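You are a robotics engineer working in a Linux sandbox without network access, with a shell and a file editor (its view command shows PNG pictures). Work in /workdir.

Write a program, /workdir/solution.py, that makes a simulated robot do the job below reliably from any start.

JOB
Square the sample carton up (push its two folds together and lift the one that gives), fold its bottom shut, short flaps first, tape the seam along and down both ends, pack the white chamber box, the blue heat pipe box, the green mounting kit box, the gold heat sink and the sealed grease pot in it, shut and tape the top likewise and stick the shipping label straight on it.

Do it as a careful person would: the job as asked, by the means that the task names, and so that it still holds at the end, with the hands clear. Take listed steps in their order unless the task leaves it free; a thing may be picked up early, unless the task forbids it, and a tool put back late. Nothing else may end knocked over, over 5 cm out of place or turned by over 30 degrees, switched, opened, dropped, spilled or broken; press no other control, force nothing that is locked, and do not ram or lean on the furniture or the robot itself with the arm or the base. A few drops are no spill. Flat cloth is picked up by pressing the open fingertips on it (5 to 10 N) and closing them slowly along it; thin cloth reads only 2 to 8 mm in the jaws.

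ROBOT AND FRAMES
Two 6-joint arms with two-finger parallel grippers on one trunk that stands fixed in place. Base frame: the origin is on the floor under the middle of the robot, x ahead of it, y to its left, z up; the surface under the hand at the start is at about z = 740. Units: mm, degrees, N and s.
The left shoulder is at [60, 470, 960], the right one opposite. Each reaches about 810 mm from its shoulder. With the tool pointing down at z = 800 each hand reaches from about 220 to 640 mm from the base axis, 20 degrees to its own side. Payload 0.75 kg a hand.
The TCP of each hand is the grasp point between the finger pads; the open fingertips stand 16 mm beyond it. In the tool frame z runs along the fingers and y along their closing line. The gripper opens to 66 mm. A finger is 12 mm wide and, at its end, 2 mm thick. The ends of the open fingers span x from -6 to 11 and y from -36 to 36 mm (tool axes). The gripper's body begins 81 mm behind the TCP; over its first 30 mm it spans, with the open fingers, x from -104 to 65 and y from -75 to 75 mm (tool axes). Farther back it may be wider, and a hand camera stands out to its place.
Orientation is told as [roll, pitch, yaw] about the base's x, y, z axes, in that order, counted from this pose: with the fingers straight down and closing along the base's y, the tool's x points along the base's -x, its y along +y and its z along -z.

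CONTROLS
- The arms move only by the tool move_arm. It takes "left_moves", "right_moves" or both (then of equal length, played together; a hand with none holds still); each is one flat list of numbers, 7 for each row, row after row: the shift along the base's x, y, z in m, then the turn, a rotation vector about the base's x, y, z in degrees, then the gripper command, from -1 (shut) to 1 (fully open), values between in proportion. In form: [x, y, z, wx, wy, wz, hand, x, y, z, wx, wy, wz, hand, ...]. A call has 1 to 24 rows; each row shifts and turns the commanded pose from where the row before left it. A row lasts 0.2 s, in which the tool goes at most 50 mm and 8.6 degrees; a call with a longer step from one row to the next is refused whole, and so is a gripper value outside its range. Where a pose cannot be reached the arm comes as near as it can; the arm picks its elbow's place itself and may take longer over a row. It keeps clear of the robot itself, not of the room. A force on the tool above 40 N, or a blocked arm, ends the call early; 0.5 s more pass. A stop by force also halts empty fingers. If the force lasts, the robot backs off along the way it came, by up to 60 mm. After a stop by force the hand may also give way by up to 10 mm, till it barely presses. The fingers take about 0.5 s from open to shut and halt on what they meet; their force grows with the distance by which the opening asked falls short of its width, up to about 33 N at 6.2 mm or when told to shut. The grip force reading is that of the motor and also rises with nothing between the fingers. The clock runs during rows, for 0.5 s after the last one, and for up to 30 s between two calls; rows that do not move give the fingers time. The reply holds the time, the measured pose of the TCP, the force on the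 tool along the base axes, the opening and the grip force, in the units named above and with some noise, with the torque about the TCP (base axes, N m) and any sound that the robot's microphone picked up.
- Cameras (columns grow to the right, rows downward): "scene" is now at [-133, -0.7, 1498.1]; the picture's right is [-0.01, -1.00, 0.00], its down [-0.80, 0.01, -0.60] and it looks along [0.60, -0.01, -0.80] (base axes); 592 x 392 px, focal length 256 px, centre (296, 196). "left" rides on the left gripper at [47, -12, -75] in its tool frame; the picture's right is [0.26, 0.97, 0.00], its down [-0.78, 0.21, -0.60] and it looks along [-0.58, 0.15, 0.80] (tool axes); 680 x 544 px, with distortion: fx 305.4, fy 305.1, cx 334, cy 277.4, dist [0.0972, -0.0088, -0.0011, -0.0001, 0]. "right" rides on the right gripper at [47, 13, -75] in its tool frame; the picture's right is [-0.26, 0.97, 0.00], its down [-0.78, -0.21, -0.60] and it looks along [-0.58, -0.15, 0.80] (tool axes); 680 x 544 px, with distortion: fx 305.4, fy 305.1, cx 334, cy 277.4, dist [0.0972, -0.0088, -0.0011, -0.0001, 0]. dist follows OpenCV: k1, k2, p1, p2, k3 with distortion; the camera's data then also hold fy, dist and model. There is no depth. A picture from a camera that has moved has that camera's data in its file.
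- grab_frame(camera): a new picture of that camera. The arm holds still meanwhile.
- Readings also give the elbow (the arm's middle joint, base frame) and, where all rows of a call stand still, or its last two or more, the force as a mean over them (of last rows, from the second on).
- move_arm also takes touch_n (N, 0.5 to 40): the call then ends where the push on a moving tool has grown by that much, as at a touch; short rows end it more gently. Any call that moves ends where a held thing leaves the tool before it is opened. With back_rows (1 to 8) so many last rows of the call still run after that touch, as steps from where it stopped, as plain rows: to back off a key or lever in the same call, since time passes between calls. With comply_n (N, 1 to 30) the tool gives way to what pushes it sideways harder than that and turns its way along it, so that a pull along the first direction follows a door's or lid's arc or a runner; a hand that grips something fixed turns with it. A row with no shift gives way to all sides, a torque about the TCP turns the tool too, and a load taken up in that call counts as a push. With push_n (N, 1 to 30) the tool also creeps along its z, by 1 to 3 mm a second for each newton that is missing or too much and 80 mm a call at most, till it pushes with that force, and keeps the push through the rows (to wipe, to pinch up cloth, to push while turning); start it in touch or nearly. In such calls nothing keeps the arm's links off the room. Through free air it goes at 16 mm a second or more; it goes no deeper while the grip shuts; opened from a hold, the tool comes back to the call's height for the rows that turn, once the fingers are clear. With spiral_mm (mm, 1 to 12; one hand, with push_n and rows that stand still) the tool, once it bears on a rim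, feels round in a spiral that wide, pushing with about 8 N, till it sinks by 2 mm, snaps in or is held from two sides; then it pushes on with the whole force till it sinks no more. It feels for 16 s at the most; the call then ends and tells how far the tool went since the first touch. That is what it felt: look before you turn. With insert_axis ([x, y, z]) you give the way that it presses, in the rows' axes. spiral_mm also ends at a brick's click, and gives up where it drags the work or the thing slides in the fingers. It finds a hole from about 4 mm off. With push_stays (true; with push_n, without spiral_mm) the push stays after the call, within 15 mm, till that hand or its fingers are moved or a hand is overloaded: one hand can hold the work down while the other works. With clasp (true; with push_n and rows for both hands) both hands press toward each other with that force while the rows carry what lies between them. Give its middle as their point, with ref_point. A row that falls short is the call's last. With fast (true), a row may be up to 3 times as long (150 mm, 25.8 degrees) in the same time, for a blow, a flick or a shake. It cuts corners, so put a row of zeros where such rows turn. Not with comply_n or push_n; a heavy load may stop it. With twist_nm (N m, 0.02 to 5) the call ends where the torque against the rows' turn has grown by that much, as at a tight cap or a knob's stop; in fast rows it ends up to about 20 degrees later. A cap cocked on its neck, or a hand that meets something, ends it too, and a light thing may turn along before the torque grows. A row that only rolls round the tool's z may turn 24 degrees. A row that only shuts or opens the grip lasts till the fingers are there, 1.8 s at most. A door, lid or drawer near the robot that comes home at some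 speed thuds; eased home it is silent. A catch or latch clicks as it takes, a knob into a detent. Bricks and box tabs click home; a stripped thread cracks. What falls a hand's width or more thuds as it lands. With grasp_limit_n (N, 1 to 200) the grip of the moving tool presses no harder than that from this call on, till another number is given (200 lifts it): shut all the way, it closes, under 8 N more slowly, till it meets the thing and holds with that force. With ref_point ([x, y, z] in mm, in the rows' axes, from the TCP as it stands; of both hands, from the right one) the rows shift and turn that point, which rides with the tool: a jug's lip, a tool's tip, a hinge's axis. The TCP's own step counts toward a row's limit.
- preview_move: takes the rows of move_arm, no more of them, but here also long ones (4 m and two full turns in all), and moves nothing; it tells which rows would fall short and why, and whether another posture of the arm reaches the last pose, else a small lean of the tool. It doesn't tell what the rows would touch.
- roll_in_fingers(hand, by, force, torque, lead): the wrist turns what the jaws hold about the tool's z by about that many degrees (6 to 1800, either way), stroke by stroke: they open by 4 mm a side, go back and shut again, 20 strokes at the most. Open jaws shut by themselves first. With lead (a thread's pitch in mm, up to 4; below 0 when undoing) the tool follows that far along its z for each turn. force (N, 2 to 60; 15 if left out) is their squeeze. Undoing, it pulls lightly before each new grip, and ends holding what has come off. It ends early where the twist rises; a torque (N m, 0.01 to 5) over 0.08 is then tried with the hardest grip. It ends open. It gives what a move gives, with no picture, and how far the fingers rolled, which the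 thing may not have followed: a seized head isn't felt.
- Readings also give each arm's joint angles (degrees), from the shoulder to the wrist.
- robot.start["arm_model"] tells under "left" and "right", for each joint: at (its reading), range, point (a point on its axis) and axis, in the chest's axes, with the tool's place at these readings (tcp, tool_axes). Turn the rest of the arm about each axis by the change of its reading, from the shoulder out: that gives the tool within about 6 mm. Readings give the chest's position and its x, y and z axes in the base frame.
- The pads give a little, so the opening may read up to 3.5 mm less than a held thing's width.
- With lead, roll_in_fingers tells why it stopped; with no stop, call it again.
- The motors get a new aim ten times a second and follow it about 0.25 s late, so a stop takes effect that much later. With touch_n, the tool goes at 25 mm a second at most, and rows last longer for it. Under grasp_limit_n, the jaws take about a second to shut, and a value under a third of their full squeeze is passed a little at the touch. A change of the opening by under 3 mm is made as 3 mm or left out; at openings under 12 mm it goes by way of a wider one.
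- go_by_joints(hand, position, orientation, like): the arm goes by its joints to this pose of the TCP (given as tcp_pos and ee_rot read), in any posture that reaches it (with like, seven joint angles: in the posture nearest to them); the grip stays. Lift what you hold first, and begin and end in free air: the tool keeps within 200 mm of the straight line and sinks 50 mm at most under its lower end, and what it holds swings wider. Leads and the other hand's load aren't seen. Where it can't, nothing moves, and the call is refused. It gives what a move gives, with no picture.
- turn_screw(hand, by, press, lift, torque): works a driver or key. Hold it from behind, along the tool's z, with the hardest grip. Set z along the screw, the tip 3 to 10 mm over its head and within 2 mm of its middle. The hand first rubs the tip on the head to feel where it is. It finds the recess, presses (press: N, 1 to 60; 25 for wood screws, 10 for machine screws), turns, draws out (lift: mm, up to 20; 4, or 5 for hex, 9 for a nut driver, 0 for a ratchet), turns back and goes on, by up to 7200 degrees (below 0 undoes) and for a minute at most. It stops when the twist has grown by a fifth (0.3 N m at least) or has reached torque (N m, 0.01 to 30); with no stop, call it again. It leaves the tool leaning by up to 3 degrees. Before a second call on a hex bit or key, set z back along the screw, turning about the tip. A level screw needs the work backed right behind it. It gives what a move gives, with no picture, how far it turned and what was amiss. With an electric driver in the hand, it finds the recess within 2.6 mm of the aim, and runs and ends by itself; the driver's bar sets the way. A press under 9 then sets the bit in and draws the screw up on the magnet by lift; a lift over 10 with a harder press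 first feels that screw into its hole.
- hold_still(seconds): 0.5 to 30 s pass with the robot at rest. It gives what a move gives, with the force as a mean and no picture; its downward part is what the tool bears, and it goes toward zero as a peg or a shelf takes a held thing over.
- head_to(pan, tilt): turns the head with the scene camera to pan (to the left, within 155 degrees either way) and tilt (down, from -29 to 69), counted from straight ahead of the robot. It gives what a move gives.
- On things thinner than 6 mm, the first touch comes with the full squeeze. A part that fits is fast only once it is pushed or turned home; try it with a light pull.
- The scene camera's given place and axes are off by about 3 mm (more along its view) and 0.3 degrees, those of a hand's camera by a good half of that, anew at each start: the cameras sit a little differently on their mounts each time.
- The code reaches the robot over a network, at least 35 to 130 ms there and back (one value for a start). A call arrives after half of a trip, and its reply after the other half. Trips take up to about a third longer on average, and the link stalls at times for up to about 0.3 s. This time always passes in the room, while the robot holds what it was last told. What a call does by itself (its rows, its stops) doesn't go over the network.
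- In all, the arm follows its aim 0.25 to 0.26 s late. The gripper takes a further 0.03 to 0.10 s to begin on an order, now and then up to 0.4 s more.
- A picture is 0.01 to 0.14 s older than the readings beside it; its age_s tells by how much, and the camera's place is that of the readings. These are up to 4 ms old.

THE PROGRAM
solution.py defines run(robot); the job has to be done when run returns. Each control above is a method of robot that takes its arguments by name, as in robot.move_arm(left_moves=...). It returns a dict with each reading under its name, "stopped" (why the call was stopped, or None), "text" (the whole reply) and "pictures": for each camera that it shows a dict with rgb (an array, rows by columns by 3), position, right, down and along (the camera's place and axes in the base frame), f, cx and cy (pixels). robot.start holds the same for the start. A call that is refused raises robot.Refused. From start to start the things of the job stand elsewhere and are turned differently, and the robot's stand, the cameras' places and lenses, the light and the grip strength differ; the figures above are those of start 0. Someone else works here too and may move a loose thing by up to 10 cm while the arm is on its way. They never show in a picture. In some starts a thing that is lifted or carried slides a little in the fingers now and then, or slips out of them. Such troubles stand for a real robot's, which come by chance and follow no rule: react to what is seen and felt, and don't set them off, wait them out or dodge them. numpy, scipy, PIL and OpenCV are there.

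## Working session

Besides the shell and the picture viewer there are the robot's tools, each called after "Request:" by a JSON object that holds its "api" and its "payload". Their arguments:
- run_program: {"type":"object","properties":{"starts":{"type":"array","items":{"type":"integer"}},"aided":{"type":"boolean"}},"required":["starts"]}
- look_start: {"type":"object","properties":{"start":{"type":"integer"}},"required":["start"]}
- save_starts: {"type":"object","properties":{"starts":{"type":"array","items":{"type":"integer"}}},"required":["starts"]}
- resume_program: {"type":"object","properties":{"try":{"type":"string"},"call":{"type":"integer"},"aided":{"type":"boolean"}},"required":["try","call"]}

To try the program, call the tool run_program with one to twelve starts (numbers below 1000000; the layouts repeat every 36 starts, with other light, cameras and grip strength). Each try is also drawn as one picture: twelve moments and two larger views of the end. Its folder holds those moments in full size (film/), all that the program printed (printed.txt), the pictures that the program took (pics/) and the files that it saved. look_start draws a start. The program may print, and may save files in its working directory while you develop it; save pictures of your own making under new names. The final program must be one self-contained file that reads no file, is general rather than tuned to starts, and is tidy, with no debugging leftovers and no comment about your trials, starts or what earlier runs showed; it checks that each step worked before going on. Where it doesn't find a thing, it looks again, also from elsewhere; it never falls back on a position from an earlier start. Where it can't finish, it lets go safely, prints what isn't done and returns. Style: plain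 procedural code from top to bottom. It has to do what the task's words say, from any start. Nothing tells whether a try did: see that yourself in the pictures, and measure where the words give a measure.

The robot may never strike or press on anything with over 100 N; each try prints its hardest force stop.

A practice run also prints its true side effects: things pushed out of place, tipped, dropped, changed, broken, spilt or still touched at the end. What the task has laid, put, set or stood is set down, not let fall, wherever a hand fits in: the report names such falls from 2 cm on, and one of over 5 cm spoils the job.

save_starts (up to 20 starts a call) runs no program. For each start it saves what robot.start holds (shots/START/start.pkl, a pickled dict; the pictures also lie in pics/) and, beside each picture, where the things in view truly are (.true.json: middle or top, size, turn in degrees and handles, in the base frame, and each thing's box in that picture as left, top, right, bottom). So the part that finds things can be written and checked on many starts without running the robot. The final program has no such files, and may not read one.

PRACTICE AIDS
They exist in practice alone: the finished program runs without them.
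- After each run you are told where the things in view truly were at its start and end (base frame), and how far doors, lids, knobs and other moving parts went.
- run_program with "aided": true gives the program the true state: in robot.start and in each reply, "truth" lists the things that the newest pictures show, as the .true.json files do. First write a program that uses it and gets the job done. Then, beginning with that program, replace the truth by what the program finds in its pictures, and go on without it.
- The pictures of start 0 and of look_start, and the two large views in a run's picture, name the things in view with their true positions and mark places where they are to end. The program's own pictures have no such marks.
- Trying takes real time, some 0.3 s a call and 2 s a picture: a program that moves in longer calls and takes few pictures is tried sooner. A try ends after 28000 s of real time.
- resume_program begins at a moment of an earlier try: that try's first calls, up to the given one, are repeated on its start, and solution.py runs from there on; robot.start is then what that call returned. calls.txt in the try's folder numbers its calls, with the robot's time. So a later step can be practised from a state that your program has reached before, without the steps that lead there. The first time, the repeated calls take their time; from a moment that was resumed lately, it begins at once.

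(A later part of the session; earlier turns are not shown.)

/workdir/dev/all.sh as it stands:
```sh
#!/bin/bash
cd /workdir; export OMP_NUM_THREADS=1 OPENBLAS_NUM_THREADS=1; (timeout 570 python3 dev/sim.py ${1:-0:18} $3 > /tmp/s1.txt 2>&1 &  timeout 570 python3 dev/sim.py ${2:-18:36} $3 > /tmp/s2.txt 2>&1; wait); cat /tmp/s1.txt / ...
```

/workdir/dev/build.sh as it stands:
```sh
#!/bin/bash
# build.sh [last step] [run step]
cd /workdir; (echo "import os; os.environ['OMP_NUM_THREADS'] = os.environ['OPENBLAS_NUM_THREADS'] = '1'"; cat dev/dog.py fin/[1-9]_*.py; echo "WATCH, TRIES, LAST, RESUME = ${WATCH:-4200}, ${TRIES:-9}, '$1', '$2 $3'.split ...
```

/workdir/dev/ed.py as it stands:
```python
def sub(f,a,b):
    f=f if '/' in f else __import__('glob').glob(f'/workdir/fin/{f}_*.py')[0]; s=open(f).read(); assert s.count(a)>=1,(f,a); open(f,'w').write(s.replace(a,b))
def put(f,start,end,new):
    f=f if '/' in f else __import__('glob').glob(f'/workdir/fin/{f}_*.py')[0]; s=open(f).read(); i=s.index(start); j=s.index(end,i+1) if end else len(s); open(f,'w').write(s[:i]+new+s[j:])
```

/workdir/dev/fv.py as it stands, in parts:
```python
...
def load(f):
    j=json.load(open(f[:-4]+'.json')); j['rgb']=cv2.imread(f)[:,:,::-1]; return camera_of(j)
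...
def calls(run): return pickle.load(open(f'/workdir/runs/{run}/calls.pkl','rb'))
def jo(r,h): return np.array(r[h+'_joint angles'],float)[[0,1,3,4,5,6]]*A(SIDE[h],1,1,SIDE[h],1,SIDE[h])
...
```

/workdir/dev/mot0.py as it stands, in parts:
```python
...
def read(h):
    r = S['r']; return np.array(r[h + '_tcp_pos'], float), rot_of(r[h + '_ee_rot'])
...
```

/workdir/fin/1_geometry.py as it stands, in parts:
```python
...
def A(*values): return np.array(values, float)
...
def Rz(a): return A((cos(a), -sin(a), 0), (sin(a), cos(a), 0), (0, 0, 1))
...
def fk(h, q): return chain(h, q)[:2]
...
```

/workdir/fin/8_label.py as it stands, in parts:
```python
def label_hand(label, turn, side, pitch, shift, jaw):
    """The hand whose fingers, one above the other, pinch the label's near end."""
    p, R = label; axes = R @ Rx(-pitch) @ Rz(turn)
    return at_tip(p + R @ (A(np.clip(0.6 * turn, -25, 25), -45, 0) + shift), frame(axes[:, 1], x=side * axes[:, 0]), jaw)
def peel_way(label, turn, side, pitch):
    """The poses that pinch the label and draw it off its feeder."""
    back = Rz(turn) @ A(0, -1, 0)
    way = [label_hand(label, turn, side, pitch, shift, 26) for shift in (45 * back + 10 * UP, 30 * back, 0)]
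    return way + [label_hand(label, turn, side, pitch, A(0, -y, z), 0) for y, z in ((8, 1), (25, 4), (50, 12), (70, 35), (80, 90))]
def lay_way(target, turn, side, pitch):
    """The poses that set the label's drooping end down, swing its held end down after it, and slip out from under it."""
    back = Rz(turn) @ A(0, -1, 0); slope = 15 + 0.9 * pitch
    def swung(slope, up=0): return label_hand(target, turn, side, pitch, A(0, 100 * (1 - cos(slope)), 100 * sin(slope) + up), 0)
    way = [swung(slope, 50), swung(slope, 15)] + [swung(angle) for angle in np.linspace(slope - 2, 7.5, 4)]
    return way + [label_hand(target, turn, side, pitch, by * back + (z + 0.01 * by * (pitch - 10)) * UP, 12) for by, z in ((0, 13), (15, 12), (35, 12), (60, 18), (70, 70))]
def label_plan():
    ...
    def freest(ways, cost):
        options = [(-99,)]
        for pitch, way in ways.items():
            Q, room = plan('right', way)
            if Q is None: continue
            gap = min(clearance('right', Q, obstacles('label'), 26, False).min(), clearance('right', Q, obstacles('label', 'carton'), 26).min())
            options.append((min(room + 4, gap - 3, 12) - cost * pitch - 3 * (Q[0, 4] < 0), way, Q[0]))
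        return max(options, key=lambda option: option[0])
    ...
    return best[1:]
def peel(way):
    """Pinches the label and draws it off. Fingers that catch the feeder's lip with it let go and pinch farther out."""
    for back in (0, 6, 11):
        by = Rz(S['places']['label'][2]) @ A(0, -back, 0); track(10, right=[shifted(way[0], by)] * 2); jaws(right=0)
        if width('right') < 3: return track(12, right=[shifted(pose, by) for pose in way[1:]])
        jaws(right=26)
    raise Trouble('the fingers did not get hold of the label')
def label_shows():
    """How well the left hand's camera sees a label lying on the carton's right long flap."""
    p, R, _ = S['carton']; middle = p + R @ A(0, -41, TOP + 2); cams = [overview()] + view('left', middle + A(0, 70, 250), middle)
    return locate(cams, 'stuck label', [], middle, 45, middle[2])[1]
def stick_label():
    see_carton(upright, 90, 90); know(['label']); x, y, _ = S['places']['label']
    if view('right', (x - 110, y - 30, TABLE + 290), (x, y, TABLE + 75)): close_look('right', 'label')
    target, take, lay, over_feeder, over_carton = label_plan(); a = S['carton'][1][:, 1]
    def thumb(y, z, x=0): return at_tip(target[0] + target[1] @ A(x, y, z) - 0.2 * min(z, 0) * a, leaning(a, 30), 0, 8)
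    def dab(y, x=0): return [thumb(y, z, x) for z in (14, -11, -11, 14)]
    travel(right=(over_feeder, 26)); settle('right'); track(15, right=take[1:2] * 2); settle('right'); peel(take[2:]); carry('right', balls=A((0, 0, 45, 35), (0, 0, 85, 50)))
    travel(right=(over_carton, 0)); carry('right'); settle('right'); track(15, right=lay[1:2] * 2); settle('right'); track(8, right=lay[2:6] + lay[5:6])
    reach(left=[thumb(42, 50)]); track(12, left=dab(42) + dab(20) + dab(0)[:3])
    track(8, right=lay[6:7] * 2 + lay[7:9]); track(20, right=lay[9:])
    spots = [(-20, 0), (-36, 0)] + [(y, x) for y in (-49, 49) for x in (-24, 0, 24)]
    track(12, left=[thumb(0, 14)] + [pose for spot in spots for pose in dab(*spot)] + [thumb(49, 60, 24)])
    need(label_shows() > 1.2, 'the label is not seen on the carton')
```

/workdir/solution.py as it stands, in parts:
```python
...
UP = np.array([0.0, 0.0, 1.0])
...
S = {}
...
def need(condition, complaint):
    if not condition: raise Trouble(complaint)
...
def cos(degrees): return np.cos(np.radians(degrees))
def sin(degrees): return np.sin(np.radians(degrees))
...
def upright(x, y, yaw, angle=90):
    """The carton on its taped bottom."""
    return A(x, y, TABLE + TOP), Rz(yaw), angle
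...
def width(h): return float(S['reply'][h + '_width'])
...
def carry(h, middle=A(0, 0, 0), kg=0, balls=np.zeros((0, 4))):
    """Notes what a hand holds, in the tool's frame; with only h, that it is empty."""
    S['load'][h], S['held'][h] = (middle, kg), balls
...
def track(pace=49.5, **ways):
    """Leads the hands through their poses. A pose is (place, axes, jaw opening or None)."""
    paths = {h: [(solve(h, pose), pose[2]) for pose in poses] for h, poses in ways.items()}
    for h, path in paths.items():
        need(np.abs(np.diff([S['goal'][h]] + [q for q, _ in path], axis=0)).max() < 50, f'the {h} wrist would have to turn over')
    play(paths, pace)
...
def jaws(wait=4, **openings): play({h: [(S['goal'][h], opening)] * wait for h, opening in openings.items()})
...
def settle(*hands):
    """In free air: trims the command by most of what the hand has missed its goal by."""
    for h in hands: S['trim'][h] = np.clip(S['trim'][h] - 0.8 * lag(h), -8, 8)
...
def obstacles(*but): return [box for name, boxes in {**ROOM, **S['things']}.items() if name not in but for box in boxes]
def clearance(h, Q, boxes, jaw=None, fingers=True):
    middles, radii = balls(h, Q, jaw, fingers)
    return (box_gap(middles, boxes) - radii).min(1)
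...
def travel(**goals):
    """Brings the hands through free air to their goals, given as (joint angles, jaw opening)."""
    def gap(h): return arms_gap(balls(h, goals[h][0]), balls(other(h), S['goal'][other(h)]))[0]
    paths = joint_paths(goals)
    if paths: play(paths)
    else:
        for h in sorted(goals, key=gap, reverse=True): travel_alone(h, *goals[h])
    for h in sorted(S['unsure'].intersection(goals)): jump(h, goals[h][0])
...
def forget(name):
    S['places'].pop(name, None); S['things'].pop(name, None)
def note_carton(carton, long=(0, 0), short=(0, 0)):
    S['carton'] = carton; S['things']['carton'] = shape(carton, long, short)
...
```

View /workdir/v/s.png

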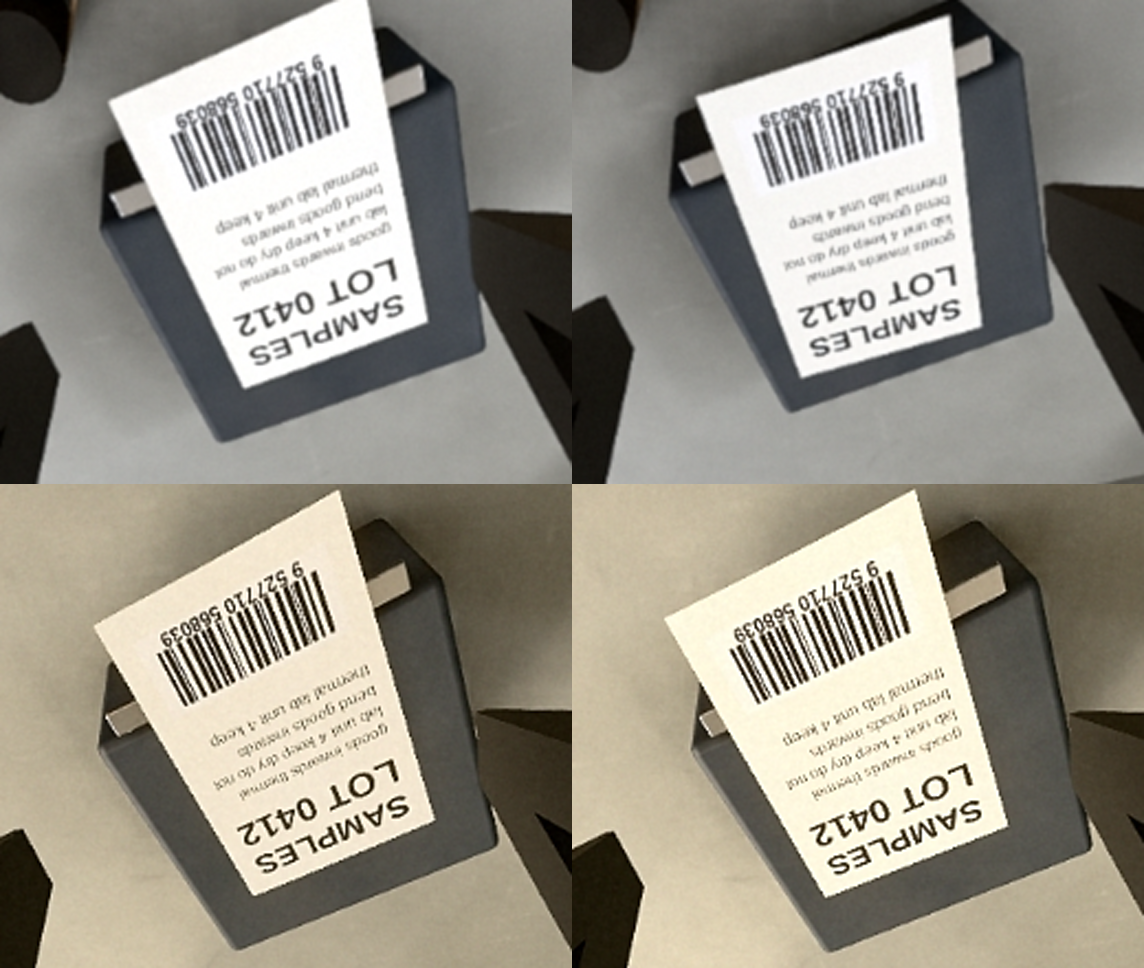

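```bash
cd /workdir; diff fin_bak3/8_label.py fin_bak4/8_label.py; cat > /tmp/l3.py <<'E'
import sys
exec(open('/workdir/dev/fv.py').read())
for d in sys.argv[1:]:
    C=pickle.load(open('/workdir/runs/'+d+'/calls.pkl','rb')); lab=None; n0=0
    for i,(n,kw,r,st,who) in enumerate(C):
        for t in r.get('truth',[]):
            if t['name']=='shipping label': lab=t
        if who.startswith(('jaws<peel','jaws<stick_label')) and kw.get('right_moves',[0])[-1]==-1 and lab:
            print(d)
            for j in range(i-2,i+2):
                rr=C[j][2]; q=jo(rr,'right')+st['offset']['right']; p,R=fk('right',q); tip=p+R@A(2.5,0,16); g,G=fk('right',C[j][3]['goal']['right']); gt=g+G@A(2.5,0,16)
                L=Rz(lab['yaw']); u=L.T@(tip-A(*lab['centre'])); y=L.T@R[:,1]; y*=np.sign(y[2])
                print('   tip',np.round(u).astype(int),'goal',np.round(L.T@(gt-A(*lab['centre']))).astype(int),'plane',np.round(np.degrees([np.arctan2(y[1],y[2]),np.arcsin(y[0])])).astype(int),'w',rr['right_width'],'ff',rr['right_finger_force'],'F',np.round(L.T@A(*rr['right_force'])).astype(int), 'goalz-true', round(gt[2]-815))
            break
E
python3 /tmp/l3.py 034_start26 034_start9 036_start0 038_start27 039_start13 039_start29 040_start15 040_start2 040_start4 040_start5 040_start6 040_start25
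```

```text
034_start26
   tip [-24 -77 -13] goal [-24 -79 -14] plane [48  0] w 25.5 ff 0.1 F [ 7 -7  2] goalz-true 0
   tip [-13 -50 -14] goal [-13 -51 -14] plane [48  0] w 25.5 ff 0.1 F [ 5 -7  4] goalz-true 0
   tip [-13 -42   5] goal [-13 -51 -14] plane [46  0] w 0.2 ff 33.0 F [ 3 -7 18] goalz-true 0
   tip [ -14 -133   77] goal [ -14 -131   76] plane [48  1] w 0.2 ff 33.3 F [ 0  1 -5] goalz-true 90
034_start9
   tip [-50 -61 -13] goal [-49 -62 -14] plane [48  0] w 25.6 ff 0.0 F [ -1 -10   4] goalz-true 0
   tip [-27 -43 -13] goal [-26 -42 -14] plane [48  0] w 25.6 ff 0.1 F [  0 -10   4] goalz-true 0
   tip [-26 -35   8] goal [-26 -42 -14] plane [46 -1] w 0.0 ff 32.9 F [-4 -9 16] goalz-true 0
   tip [ -28 -125   76] goal [ -26 -122   76] plane [48  0] w 0.0 ff 32.6 F [ 1  9 -5] goalz-true 90
036_start0
   tip [-55 -66 -12] goal [-54 -67 -13] plane [48 -1] w 26.0 ff 0.1 F [ 2 -8  4] goalz-true 0
   tip [-29 -52 -13] goal [-29 -52 -13] plane [48  0] w 26.0 ff 0.1 F [ 1 -8  5] goalz-true 0
   tip [-29 -43   6] goal [-29 -52 -13] plane [45 -2] w 0.0 ff 33.6 F [-1 -7 19] goalz-true 0
   tip [ -28 -134   74] goal [ -27 -132   77] plane [49  0] w 0.0 ff 33.2 F [-2  8 -7] goalz-true 90
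038_start27
   tip [-30 -70 -16] goal [-31 -70 -14] plane [48  0] w 25.9 ff 0.1 F [-3 -9  3] goalz-true 0
   tip [-16 -44 -15] goal [-16 -44 -14] plane [48  0] w 25.9 ff 0.1 F [-3 -8  3] goalz-true 0
   tip [-14 -36   4] goal [-16 -44 -14] plane [46 -1] w 0.3 ff 32.9 F [ -6 -11  17] goalz-true 0
   tip [ -16 -123   77] goal [ -16 -124   76] plane [48  0] w 0.1 ff 32.9 F [-2  1 -6] goalz-true 90
039_start13
   tip [ 10 -69  -4] goal [ 11 -70  -3] plane [48 -2] w 25.9 ff 0.0 F [ 6 -4  3] goalz-true 0
   tip [  3 -41  -3] goal [  5 -41  -3] plane [48 -1] w 25.9 ff 0.0 F [ 8 -5  2] goalz-true 0
   tip [  3 -41  -2] goal [  5 -41  -3] plane [48 -2] w 10.1 ff 22.5 F [ 6 -9 11] goalz-true 0
   tip [   5 -122   89] goal [   7 -121   87] plane [48 -1] w 0.2 ff 22.8 F [ 1  1 -7] goalz-true 90
039_start29
   tip [-40 -65  -2] goal [-41 -65  -2] plane [48  0] w 26.0 ff 0.0 F [  1 -11   4] goalz-true 0
   tip [-21 -44  -4] goal [-22 -42  -2] plane [48  0] w 26.0 ff 0.0 F [  2 -11   4] goalz-true 0
   tip [-22 -44  -1] goal [-22 -42  -2] plane [48  1] w 9.6 ff 32.1 F [ -2 -15  11] goalz-true 0
   tip [-25 -87   8] goal [ -22 -122   88] plane [48  0] w 0.0 ff 25.0 F [ 1 -5  1] goalz-true 90
040_start15
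   tip [-45 -77 -13] goal [-44 -78 -12] plane [40  1] w 25.8 ff 0.1 F [ 4 -7  4] goalz-true 0
   tip [-19 -59 -12] goal [-20 -59 -12] plane [40  1] w 25.8 ff 0.0 F [ 4 -9  4] goalz-true 0
   tip [-20 -53   3] goal [-20 -59 -12] plane [38  0] w 0.0 ff 32.8 F [  4 -13  19] goalz-true 0
   tip [ -21 -141   78] goal [ -22 -139   78] plane [40  1] w 0.0 ff 32.8 F [-5  8 -5] goalz-true 90
040_start2
   tip [-50 -67  -4] goal [-50 -66  -4] plane [48  0] w 25.8 ff 0.1 F [ 5 -9  5] goalz-true 0
   tip [-33 -52  -4] goal [-24 -51  -4] plane [48 -1] w 25.8 ff 0.2 F [ -3 -11   6] goalz-true 0
   tip [-37 -47   3] goal [-24 -51  -4] plane [47 -1] w 2.9 ff 33.1 F [-8 -9  9] goalz-true 0
   tip [-25 -83   2] goal [ -24 -131   86] plane [49  0] w 0.0 ff 25.5 F [ 0 -2 -1] goalz-true 90
040_start4
   tip [-35 -74  -1] goal [-35 -75  -2] plane [48  0] w 26.0 ff 0.0 F [ 2 -8  5] goalz-true 0
   tip [-20 -50  -2] goal [-20 -49  -2] plane [49  0] w 26.0 ff 0.0 F [ 2 -7  4] goalz-true 0
   tip [-20 -50   1] goal [-20 -49  -2] plane [48  1] w 12.6 ff 28.9 F [  0 -19  13] goalz-true 0
   tip [-20 -48   0] goal [-20 -49  -2] plane [48  0] w 25.6 ff 0.1 F [ 1 -3  3] goalz-true 0
040_start5
   tip [-38 -68  -5] goal [-38 -70  -4] plane [48  0] w 25.7 ff 0.0 F [ 1 -2  3] goalz-true 0
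   tip [-18 -47  -5] goal [-19 -47  -4] plane [48  0] w 25.7 ff 0.0 F [ 4 -8  4] goalz-true 0
   tip [-18 -46   2] goal [-19 -47  -4] plane [47  0] w 9.4 ff 32.7 F [  4 -17  15] goalz-true 0
   tip [-17 -45  -3] goal [-19 -47  -4] plane [48  0] w 26.2 ff 0.1 F [ 2 -5  4] goalz-true 0
040_start6
   tip [-21 -72  -6] goal [-22 -74  -8] plane [26  0] w 25.5 ff 0.1 F [ 11 -12   4] goalz-true 0
   tip [-11 -46 -10] goal [-12 -46  -8] plane [26  0] w 25.5 ff 0.1 F [ 10 -12   6] goalz-true 0
   tip [-12 -43   2] goal [-12 -46  -8] plane [25  0] w 0.3 ff 31.2 F [  8 -12  11] goalz-true 0
   tip [ -11 -126   80] goal [ -12 -126   82] plane [26  0] w 0.3 ff 30.8 F [-10  10  -5] goalz-true 90
040_start25
   tip [-39 -66  -1] goal [-40 -66  -3] plane [14  0] w 26.0 ff 0.0 F [ 8 -6  5] goalz-true 0
   tip [-25 -40  -2] goal [-25 -40  -3] plane [14  0] w 26.0 ff 0.0 F [ 9 -8  6] goalz-true 0
   tip [-25 -39   3] goal [-25 -40  -3] plane [13  0] w 0.8 ff 25.1 F [  7 -11  13] goalz-true 0
   tip [ -24 -122   86] goal [ -25 -120   87] plane [14  0] w 0.0 ff 25.2 F [-8  5 -6] goalz-true 90
```

```bash
cd /workdir; cat > /tmp/l4.py <<'E'
import sys
exec(open('/workdir/dev/fv.py').read())
d,a,b=sys.argv[1],int(sys.argv[2]),int(sys.argv[3])
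C=pickle.load(open('/workdir/runs/'+d+'/calls.pkl','rb'))
for j in range(a-1,b):
    n,kw,r,st,who=C[j]
    lab=[t for t in r.get('truth',[]) if t['name']=='shipping label']
    if 'right_tcp_pos' not in r: print(j+1,n,who[:20]); continue
    q=jo(r,'right')+st['offset']['right']; p,R=fk('right',q); tip=p+R@A(2.5,0,16)
    print(j+1,n[:6],who[:22],'tip',np.round(tip).astype(int),'w',r['right_width'],r['right_finger_force'],*([lab[0]['centre'],lab[0]['yaw'],lab[0]['tilt'],lab[0]['size'],'tool',np.round(R.T@(A(*lab[0]['centre'])-tip)).astype(int)] if lab else []))
E
python3 /tmp/l4.py 040_start23 565 591; python3 /tmp/l4.py 040_start15 478 503
```

```text
565 grab_frame look<close_look<stic
566 move_a travel_alone<travel<st tip [ 491 -404  823] w 25.8 0.0 [585.0, -403.0, 813.0] -54.0 2 [76.0, 114.0, 0.0] tool [  3 -51  79]
567 move_a stick_label<_run_code< tip [ 509 -407  815] w 25.8 0.0 [585.0, -403.0, 813.0] -54.0 2 [76.0, 114.0, 0.0] tool [  3 -47  60]
568 move_a peel<stick_label<_run_ tip [ 537 -409  815] w 25.8 0.0 [585.0, -403.0, 814.0] -54.0 1 [76.0, 114.0, 0.0] tool [ -2 -32  37]
569 move_a jaws<peel<stick_label tip [ 539 -409  816] w 0.0 28.7 [585.0, -402.0, 817.0] -53.0 14 [76.0, 114.0, 0.0] tool [ -2 -32  34]
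570 move_a peel<stick_label<_run_ tip [ 469 -454  903] w 0.0 27.9 [510.0, -455.0, 883.0] -53.0 39 [76.0, 114.0, 0.0] tool [ -6 -11  44]
571 move_a travel_alone<travel<st tip [ 425 -383  964] w 0.0 28.9 [424.0, -406.0, 919.0] 157.0 73 [76.0, 114.0, 0.0] tool [ -2 -22  45]
572 move_a travel_alone<travel<st tip [367 -76 933] w 0.0 28.4 [332.0, -36.0, 937.0] 70.0 7 [76.0, 114.0, 0.0] tool [ -9 -12  51]
573 move_a stick_label<_run_code< tip [369 -74 899] w 0.0 28.8 [333.0, -34.0, 904.0] 70.0 6 [76.0, 114.0, 0.0] tool [ -9 -13  52]
574 move_a stick_label<_run_code< tip [375 -81 860] w 0.0 28.8 [339.0, -41.0, 864.0] 70.0 7 [76.0, 114.0, 0.0] tool [ -9 -12  52]
575 move_a travel_alone<travel<re tip [375 -81 860] w 0.0 28.5 [339.0, -41.0, 864.0] 70.0 7 [76.0, 114.0, 0.0] tool [ -9 -12  52]
576 move_a stick_label<_run_code< tip [375 -81 859] w 0.0 28.2 [342.0, -43.0, 857.0] 71.0 39 [76.0, 114.0, 0.0] tool [-8 -6 50]
577 move_a stick_label<_run_code< tip [377 -83 858] w 0.0 28.7 [343.0, -44.0, 857.0] 71.0 38 [76.0, 114.0, 0.0] tool [-8 -7 51]
578 move_a stick_label<_run_code< tip [ 390 -105  857] w 12.3 1.2 [354.0, -63.0, 853.0] 70.0 25 [76.0, 114.0, 0.0] tool [-8 -4 55]
579 move_a stick_label<_run_code< tip [ 413 -142  917] w 12.0 0.1 [361.0, -78.0, 848.0] 71.0 7 [76.0, 114.0, 0.0] tool [-19  56  90]
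580 move_a stick_label<_run_code< tip [ 413 -142  918] w 12.0 0.0 [361.0, -78.0, 845.0] 71.0 0 [76.0, 114.0, 0.0] tool [-19  60  91]
581 move_a stick_label<_run_code< tip [ 413 -143  920] w 12.0 0.0 [361.0, -78.0, 845.0] 71.0 0 [76.0, 114.0, 0.0] tool [-18  62  91]
582 move_a stick_label<_run_code< tip [ 413 -143  920] w 12.0 0.0 [362.0, -78.0, 845.0] 71.0 0 [76.0, 114.0, 0.0] tool [-17  62  91]
583 move_a stick_label<_run_code< tip [ 413 -144  921] w 12.0 0.0 [362.0, -78.0, 845.0] 71.0 0 [76.0, 114.0, 0.0] tool [-17  62  92]
584 move_a stick_label<_run_code< tip [ 413 -144  922] w 12.0 0.1 [362.0, -78.0, 845.0] 71.0 0 [76.0, 114.0, 0.0] tool [-18  64  92]
585 move_a stick_label<_run_code< tip [ 413 -144  922] w 12.0 0.0 [362.0, -78.0, 845.0] 71.0 0 [76.0, 114.0, 0.0] tool [-18  64  92]
586 move_a travel<park<overview tip [ 324 -374 1047] w 66.1 0.0 [362.0, -78.0, 845.0] 71.0 0 [76.0, 114.0, 0.0] tool [ 13 277 230]
587 grab_frame look<overview<label_
588 move_a travel_alone<travel<vi tip [ 323 -373 1047] w 66.1 0.0 [362.0, -78.0, 845.0] 71.0 0 [76.0, 114.0, 0.0] tool [ 12 277 230]
589 move_a jaws<view<label_shows tip [ 323 -373 1047] w 66.1 0.1 [362.0, -78.0, 845.0] 71.0 0 [76.0, 114.0, 0.0] tool [ 12 277 230]
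590 grab_frame look<view<label_show
591 move_a travel_alone<travel<pa tip [ 323 -373 1047] w 66.1 0.0 [362.0, -78.0, 845.0] 71.0 0 [76.0, 114.0, 0.0] tool [ 11 277 230]
478 move_a travel_alone<travel<st tip [ 496 -422  866] w 25.8 0.0 [588.0, -405.0, 815.0] -88.0 0 [76.0, 114.0, 0.0] tool [ 64 -77  36]
479 move_a travel_alone<travel<st tip [ 501 -353  823] w 25.8 0.0 [588.0, -405.0, 815.0] -88.0 0 [76.0, 114.0, 0.0] tool [20 50 87]
480 move_a stick_label<_run_code< tip [ 514 -363  814] w 25.8 0.1 [588.0, -405.0, 815.0] -88.0 0 [76.0, 114.0, 0.0] tool [15 48 69]
481 move_a peel<stick_label<_run_ tip [ 533 -388  815] w 25.8 0.0 [588.0, -405.0, 815.0] -88.0 0 [76.0, 114.0, 0.0] tool [21 35 41]
482 move_a jaws<peel<stick_label tip [ 539 -387  830] w 0.0 32.8 [592.0, -405.0, 827.0] -88.0 0 [76.0, 114.0, 0.0] tool [22 30 43]
483 move_a peel<stick_label<_run_ tip [ 450 -389  905] w 0.0 32.8 [489.0, -407.0, 866.0] -94.0 52 [76.0, 114.0, 0.0] tool [30 -4 49]
484 move_a travel_alone<travel<st tip [ 261 -215  972] w 0.0 32.7 [248.0, -213.0, 924.0] 113.0 67 [76.0, 114.0, 0.0] tool [ 19 -16  43]
485 move_a travel_alone<travel<st tip [361 -68 933] w 0.0 33.1 [334.0, -33.0, 908.0] 72.0 29 [76.0, 114.0, 0.0] tool [ 14 -19  45]
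486 move_a stick_label<_run_code< tip [361 -68 901] w 0.0 32.4 [334.0, -33.0, 875.0] 71.0 29 [76.0, 114.0, 0.0] tool [ 15 -19  45]
487 move_a stick_label<_run_code< tip [367 -68 859] w 0.0 32.3 [336.0, -29.0, 852.0] 73.0 8 [76.0, 114.0, 0.0] tool [14  1 48]
488 move_a travel_alone<travel<re tip [368 -68 860] w 0.0 32.5 [337.0, -29.0, 852.0] 74.0 8 [76.0, 114.0, 0.0] tool [15  0 48]
489 move_a stick_label<_run_code< tip [368 -69 859] w 0.0 32.3 [338.0, -30.0, 852.0] 74.0 11 [76.0, 114.0, 0.0] tool [13  0 48]
490 move_a stick_label<_run_code< tip [369 -70 858] w 0.0 31.9 [338.0, -30.0, 853.0] 71.0 14 [76.0, 114.0, 0.0] tool [13  3 49]
491 move_a stick_label<_run_code< tip [ 381 -101  859] w 12.0 0.0 [340.0, -32.0, 845.0] 75.0 0 [76.0, 114.0, 0.0] tool [12 -3 81]
492 move_a stick_label<_run_code< tip [ 395 -132  915] w 12.0 0.1 [340.0, -32.0, 845.0] 75.0 0 [76.0, 114.0, 0.0] tool [ 19 -55 121]
493 move_a stick_label<_run_code< tip [ 394 -133  916] w 12.0 0.0 [340.0, -33.0, 845.0] 75.0 0 [76.0, 114.0, 0.0] tool [ 19 -56 121]
494 move_a stick_label<_run_code< tip [ 394 -133  918] w 12.0 0.0 [341.0, -34.0, 845.0] 75.0 0 [76.0, 114.0, 0.0] tool [ 18 -58 119]
495 move_a stick_label<_run_code< tip [ 393 -134  918] w 12.0 0.2 [341.0, -34.0, 845.0] 75.0 0 [76.0, 114.0, 0.0] tool [ 17 -58 119]
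496 move_a stick_label<_run_code< tip [ 393 -133  919] w 12.0 0.1 [341.0, -35.0, 845.0] 75.0 0 [76.0, 114.0, 0.0] tool [ 18 -59 119]
497 move_a stick_label<_run_code< tip [ 393 -133  919] w 12.0 0.0 [341.0, -35.0, 845.0] 75.0 0 [76.0, 114.0, 0.0] tool [ 18 -60 119]
498 move_a stick_label<_run_code< tip [ 393 -133  919] w 12.0 0.1 [341.0, -35.0, 845.0] 75.0 0 [76.0, 114.0, 0.0] tool [ 18 -60 119]
499 move_a travel<park<overview tip [ 321 -373 1047] w 65.9 0.0 [341.0, -35.0, 845.0] 75.0 0 [76.0, 114.0, 0.0] tool [ 31 319 229]
500 grab_frame look<overview<label_
501 move_a travel_alone<travel<vi tip [ 321 -373 1046] w 65.9 0.1 [341.0, -35.0, 845.0] 75.0 0 [76.0, 114.0, 0.0] tool [ 31 319 229]
502 move_a jaws<view<label_shows tip [ 320 -373 1046] w 65.9 0.0 [341.0, -35.0, 845.0] 75.0 0 [76.0, 114.0, 0.0] tool [ 30 319 229]
503 grab_frame look<view<label_show
```

```bash
cd /workdir; cat fin/4_looking.py; grep -n "calibrate" fin/[5-8]*.py | cut -c1-200; grep '==' runs/040_start4/log.txt | tr '\n' ';'
```

```text
LOOKOUTS = (('left', (290, 350, 1060), (270, 340)), ('left', (450, 380, 1060), (490, 380)), ('left', (470, 130, 1060), (560, 100)), ('right', (470, -110, 1060), (580, -80)), ('right', (450, -370, 1060), (500, -400)), ('left', (320, 190, 1040), (290, 160)), ('left', (260, 450, 1000), (250, 460)), ('right', (350, -200, 1040), (350, -180)))
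def corrected(cam, offset, fix):
    """The camera at its true place, given the joints' offsets and the error of its mount."""
    p, R = cam['told']
    if cam['name'] in HANDS:
        tool, axes = fk(cam['name'], cam['q'] + offset); p, R = tool + axes @ cam['mount'][0], axes @ cam['mount'][1]
    return dict(cam, p=p + R @ fix[:3], R=R @ turn_by(fix[3:]))
def look(name):
    """A new picture, with the boxes of what hides the table in it."""
    cam = camera_of(S['robot'].grab_frame(camera=name)['pictures'][name])
    cam.update(name=name, told=(cam['p'], cam['R']), blind=grown(ROOM['robot'][:1], 6))
    cam['blind'] += [(cam['p'] + (middle - cam['p']) / 3, R, (half + 4) / 3) for middle, R, half in S['things']['leaflet']]
    for h in HANDS:
        if h == name:
            cam['q'] = read_joints(h); p, R = fk(h, cam['q']); cam['mount'] = R.T @ (cam['p'] - p), R.T @ cam['R']
            finger = [(A(2.5, width(h) / 2 + y, z), A(x, y + 1, half)) for x, y, z, half in ((8, 4, 6, 11), (10, 8, -18, 13), (14, 13, -46, 15), (18, 18, -72, 11))]
            cam['blind'] += placed([(middle * A(1, side, 1), np.eye(3), half) for middle, half in finger for side in (-1, 1)], *fk(h, joints(h)))
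        else:
            middles, radii = balls(h, joints(h)); cam['blind'] += [(middle, np.eye(3), np.full(3, 0.9 * radius)) for middle, radius in zip(middles[0], radii)]
    return corrected(cam, S['offset'].get(name), S['fix'][name])
def view_joints(h, eye, target, roll=0):
    """Joint angles that put the hand's camera near eye, with the target in the clear part of its picture, or None."""
    for _ in range(14):
        z = unit(target - eye); q = ik(h, (eye + 75 * z, frame(z, x=A(-1, 0, 0))), margin=0)
        if q is not None:
            q[5] = roll; R = fk(h, q)[1] @ Ry(20); q = ik(h, (eye - R @ A(47, 0, -75), R), margin=4)
        cramped = q is not None and q[2] > 152
        if q is not None and not cramped and q[2] > 40 and q[4] > 15 and clearance(h, q, obstacles(), 66)[0] > 25: return q
        eye = eye + (-15 if cramped else 15) * unit(shoulder(h) - eye) * A(1, 1, 0)
    return None
def view(h, eye, target, roll=0):
    """A list with the hand's picture of the target, or an empty one if it cannot get there."""
    q = view_joints(h, A(*eye), A(*target), roll)
    if q is None: return []
    park(other(h)); travel(**{h: (q, 66)}); jaws(wait=1, **{h: 66})
    return [look(h)]
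def overview():
    """The scene camera's picture with both hands out of its way."""
    park(*HANDS)
    return look('scene')
def calibrate(scene, flat):
    """Finds the joints' offsets and the errors of the cameras' mounts from many pictures of the flat carton."""
    middle = A(flat[0], flat[1], TABLE); cams = [scene]
    for h in HANDS:
        for x, y, z, roll in ((-20, -130, 340, 10), (-130, -110, 300, 70), (-20, -300, 260, 120), (110, -200, 290, -10), (-40, -220, 340, -80)):
            cams += view(h, np.clip(middle + A(x, y * SIDE[h], z), (270, -900, 0), (560, 900, 2000)), middle, roll * SIDE[h])
    def parts(x): return {'left': x[3:9], 'right': x[9:15]}, {'left': x[15:21], 'right': x[21:27], 'scene': x[27:33]}
    def world(x):
        offset, fix = parts(x)
        return [corrected(cam, offset.get(cam['name']), fix[cam['name']] + slack) for cam, slack in zip(cams, x[33:].reshape(-1, 6))], shape(lying(*x[:3]))
    spread = A(10, 10, 2, *[0.5, 0.5, 0.5, 1.5, 1.5, 1.5] * 2, *[0.6, 0.6, 1, 0.08, 0.08, 0.08] * 2, 3, 3, 5, 0.3, 0.3, 0.3, *[1, 1, 1, 0.12, 0.12, 0.12] * len(cams))
    x, share = fit_outline(world, np.append(flat, 0 * spread[3:]), spread, [45, 30, 20, 10, 5, 3, 3, 2, 2], gap=10)
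    need(share > 0.5, 'the cameras do not agree on the flat carton')
    offset, S['fix'] = parts(x)
    for h in HANDS: S['goal'][h] = S['goal'][h] + offset[h] - S['offset'][h]
    S['offset'] = offset; note_carton(lying(*x[:3]))
def note(name, place):
    S['places'][name] = A(*place); S['things'][name] = [solid(name, *place)]
def forget(name):
    S['places'].pop(name, None); S['things'].pop(name, None)
def note_carton(carton, long=(0, 0), short=(0, 0)):
    S['carton'] = carton; S['things']['carton'] = shape(carton, long, short)
def screens(name):
    """What else stands on the table, made high enough that nothing is sought on top of it."""
    low = [(middle, R, half + A(3, 3, 14)) for thing in S['places'] if thing != name for middle, R, half in S['things'][thing]]
    return low + grown(S['things']['carton'], 3) + [(S['carton'][0], Rz(yaw_of(S['carton'][1])), A(200, 134, 32))] * int(S['carton'][2] < 10)
def seek(names, cams, least=0):
    """Finds things anywhere on the table, with more and more pictures; the first few lookouts are always used."""
    missing = list(names)
    for name in names: forget(name)
    for n, (h, eye, target) in enumerate(LOOKOUTS):
        cams = cams + view(h, eye, (*target, TABLE))
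        for name in list(missing) if n + 1 >= least else ():
            place, score = locate(cams, name, screens(name))
            if score > {'white': 0.85, 'pot': 0.85, 'gun': 0.45}.get(name, 0.6): note(name, place); missing.remove(name)
        if not missing: return
    raise Trouble('not found: ' + ', '.join(missing))
def close_look(h, name):
    """Measures a thing anew with the hand that hovers over it; if it is not there any more it is forgotten."""
    place, score = locate([look(h)], name, screens(name), S['places'][name], 36)
    if score < {'gun': 0.18, 'label': 0.3, 'gold': 0.24}.get(name, 0.4): forget(name); raise Trouble(f'the {name} is not where it was')
    note(name, place)
def see_carton(posture, long=0, short=0, near=None):
    """Looks where the carton is now and how far its long flaps are folded, which it tells."""
    near = A(*S['carton'][0][:2], yaw_of(S['carton'][1])) if near is None else near
    angles = (2, 20, 40, 60, 90, 110) if posture is lying else (90,)
    for pan in (0, 8, -8, 0):
        if pan != S['pan']: S['reply'] = S['robot'].head_to(pan=pan, tilt=52); S['pan'] = pan
        scene = overview(); x, share = max((find_carton(scene, posture, near, angles, fold, short) for fold in np.atleast_1d(long)), key=lambda fit: fit[1])
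        if share > 0.55: break
    need(share > 0.55, 'the carton does not look as it should')
    note_carton(posture(*x[:3], max(x[3], 2)), x[4:], (short, short))
    return x[4:]
def survey():
    """Sets the cameras right and finds everything on the table."""
    scene = overview(); S['things']['leaflet'] = find_leaflet(scene); flat = find_flat(scene)
    for pan in (12, -12):
        if flat is None: S['reply'] = S['robot'].head_to(pan=pan, tilt=58); S['pan'] = pan; scene = look('scene'); flat = find_flat(scene)
    need(flat is not None, 'the flat carton was not found')
    note_carton(lying(*flat)); calibrate(scene, flat); before = S['carton'][0]; see_carton(lying)
    need(np.linalg.norm(S['carton'][0] - before) < 6, 'the carton was moved while the cameras were set')
    scene = look('scene'); S['things']['leaflet'] = find_leaflet(scene); S['near edge'], S['left edge'] = find_table(scene)
    seek(('gun', 'label', 'blue', 'green', 'white', 'gold', 'pot'), [scene], least=5)
    S['gun home'] = S['places']['gun']; x = max(345, S['near edge'] + 105)
    y = np.clip(S['places']['gun'][1] + 370, -120, 40); S['flat at'] = A(x + 5, y, -90); S['fold at'] = A(x + 5, max(y, 0), -90)
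    S['tape at'] = A(x, -50, -25); S['pack at'] = A(x - 5, 10, -25)
1 == survey 1.2 cpu 1;56 == clear_table 83 cpu 21;90 == square_up 152 cpu 25;117 == stand_up 208 cpu 32;130 == fold_short 236 cpu 35;139 == steer 261 cpu 36;148 == fold_long 282 cpu 37;154 == tape_bottom 301 cpu 38;238 == turn_over 454 cpu 55;250 == fold_out 484 cpu 56;256 == pack 503 cpu 57;332 == shut_top 654 cpu 60;347 == tape_top 698 cpu 61;430 == stick_label 848 cpu 77;
```

```bash
cd /workdir; cat > /tmp/e3.py <<'E'
exec(open('/workdir/dev/ed.py').read())
put('8','def peel_way','def lay_way','''def peel_way(label, turn, side, pitch):
    """The poses that slip a finger under the label's end, raise that end to the fingers' slope, and draw the label off its feeder."""
    back = Rz(turn) @ A(0, -1, 0); entry = A(0, 15 * sin(pitch) - 3, 0); pinch = 26 * A(0, 1 - cos(pitch), sin(pitch))
    way = [label_hand(label, turn, side, pitch, shift, 30) for shift in (entry + 45 * back + 10 * UP, entry + 30 * back, entry, pinch)]
    return way + [label_hand(label, turn, side, pitch, pinch + A(0, -y, z), 0) for y, z in ((8, 1), (25, 4), (50, 12), (70, 35), (80, 80))]
''')
put('8','def peel(way)','def label_shows','''def peel(way, over):
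    """Pinches the label and draws it off."""
    travel(right=(over, 30)); settle('right'); track(15, right=way[1:2] * 2); settle('right')
    track(10, right=way[2:3] * 2 + way[3:4] * 2); jaws(right=0); carry('right', balls=A((0, 0, 45, 35), (0, 0, 85, 50)))
    track(12, right=way[4:]); need(width('right') < 3, 'the fingers did not shut on the label')
''')
sub('8',"travel(right=(over_feeder, 26)); settle('right'); track(15, right=take[1:2] * 2); settle('right'); peel(take[2:]); carry('right', balls=A((0, 0, 45, 35), (0, 0, 85, 50)))","peel(take, over_feeder)")
sub('8',"obstacles('label'), 26, False).min(), clearance('right', Q, obstacles('label', 'carton'), 26)","obstacles('label'), 30, False).min(), clearance('right', Q, obstacles('label', 'carton'), 30)")
E
python3 /tmp/e3.py; cat dev/ed.py; sed -n 1,16p fin/8_label.py | cut -c1-120; TRIES=1 WATCH=900 dev/build.sh; cat >> solution.py <<'E'
class Done(Exception): pass
def test_label():
    global see_carton, reach
    def fake(*a, **k): note_carton(upright(345, 0, -20, 90), (90, 90), (90, 90))
    def stop(**k): raise Done
    for n in ('white', 'blue', 'green', 'gold', 'pot'): forget(n)
    see_carton = fake; real_track = track
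    def tr(pace=49.5, **ways):
        if pace == 15 and len(S['held']['right']) == 0 and S['jaw']['right'] == 0: raise Done
        real_track(pace, **ways)
    globals()['track'] = tr
    try: stick_label()
    except Done: pass
STEPS = ((survey, 1, ''), (test_label, 1, ''))
LAST = 'test_label'
E
python3 -m py_compile solution.py; grep -n "def upright" -A3 fin/*.py; dev/all.sh 2,4,5,23 29,31,13,25
```

```text
def sub(f,a,b):
    f=f if '/' in f else __import__('glob').glob(f'/workdir/fin/{f}_*.py')[0]; s=open(f).read(); assert s.count(a)>=1,(f,a); open(f,'w').write(s.replace(a,b))
def put(f,start,end,new):
    f=f if '/' in f else __import__('glob').glob(f'/workdir/fin/{f}_*.py')[0]; s=open(f).read(); i=s.index(start); j=s.index(end,i+1) if end else len(s); open(f,'w').write(s[:i]+new+s[j:])
def label_hand(label, turn, side, pitch, shift, jaw):
    """The hand whose fingers, one above the other, pinch the label's near end."""
    p, R = label; axes = R @ Rx(-pitch) @ Rz(turn)
    return at_tip(p + R @ (A(np.clip(0.6 * turn, -25, 25), -45, 0) + shift), frame(axes[:, 1], x=side * axes[:, 0]), jaw
def peel_way(label, turn, side, pitch):
    """The poses that slip a finger under the label's end, raise that end to the fingers' slope, and draw the label off 
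    back = Rz(turn) @ A(0, -1, 0); entry = A(0, 15 * sin(pitch) - 3, 0); pinch = 26 * A(0, 1 - cos(pitch), sin(pitch))
    way = [label_hand(label, turn, side, pitch, shift, 30) for shift in (entry + 45 * back + 10 * UP, entry + 30 * back,
    return way + [label_hand(label, turn, side, pitch, pinch + A(0, -y, z), 0) for y, z in ((8, 1), (25, 4), (50, 12), (
def lay_way(target, turn, side, pitch):
    """The poses that set the label's drooping end down, swing its held end down after it, and slip out from under it.""
    back = Rz(turn) @ A(0, -1, 0); slope = 15 + 0.9 * pitch
    def swung(slope, up=0): return label_hand(target, turn, side, pitch, A(0, 100 * (1 - cos(slope)), 100 * sin(slope) +
    way = [swung(slope, 50), swung(slope, 15)] + [swung(angle) for angle in np.linspace(slope - 2, 7.5, 4)]
    return way + [label_hand(target, turn, side, pitch, by * back + (z + 0.01 * by * (pitch - 10)) * UP, 12) for by, z i
def label_plan():
fin/1_geometry.py:100:def upright(x, y, yaw, angle=90):
fin/1_geometry.py-101-    """The carton on its taped bottom."""
fin/1_geometry.py-102-    return A(x, y, TABLE + TOP), Rz(yaw), angle
fin/1_geometry.py-103-def shape(carton, long=(0, 0), short=(0, 0)):
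2 t925 go bl wh gr poR10[565,-155] whL-5 goL10 grL5 poR-20 blL-10 lab(t-60 p22/10) {land:l-carton: -8, roll:r-robot: -5, peel:r-label: -59, peel:r-gun: -28} 
4 t851 go wh whL-5 goL10 grDRAW[558. 200.] grL5 poL10 blL0 lab(t-60 p22/10) {land:l-carton: -8, roll:r-robot: -5, peel:r-label: -59, peel:r-gun: -28} 
5 t877 go bl grL35[435,470] .. lab(t-60 p13/10) {land:l-carton: -8, roll:r-robot: -5, peel:r-label: -54, peel:r-gun: -26} 
23 t879 wh bl gr goL40[285,270] .. lab(t-50 p20/10) {land:l-blue: 1, set_down:l-blue: 1, roll:r-robot: -5, peel:r-label: -62} 
29 t881 wh gr goL-20[290,125] go .. lab(t-50 p13/10) {roll:r-robot: -5, peel:r-label: -57} 
31 t854 go bl whL5 goL10 grDRAW[578. 172.] grL5 poL10 blL0 lab(t-40 p35/10) {roll:r-robot: -5, peel:r-label: -72} 
13 t854 po grL-5[410,395] whDRAW[319. 366.] .. lab(t-20 p44/20) {land:l-carton: -8, roll:r-robot: -5, peel:r-label: -80, peel:r-gun: -11} 
25 t834 bl wh .. lab(t-30 p12/10) {roll:r-robot: -5, peel:r-label: -59} 
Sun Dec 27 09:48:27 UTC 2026
```

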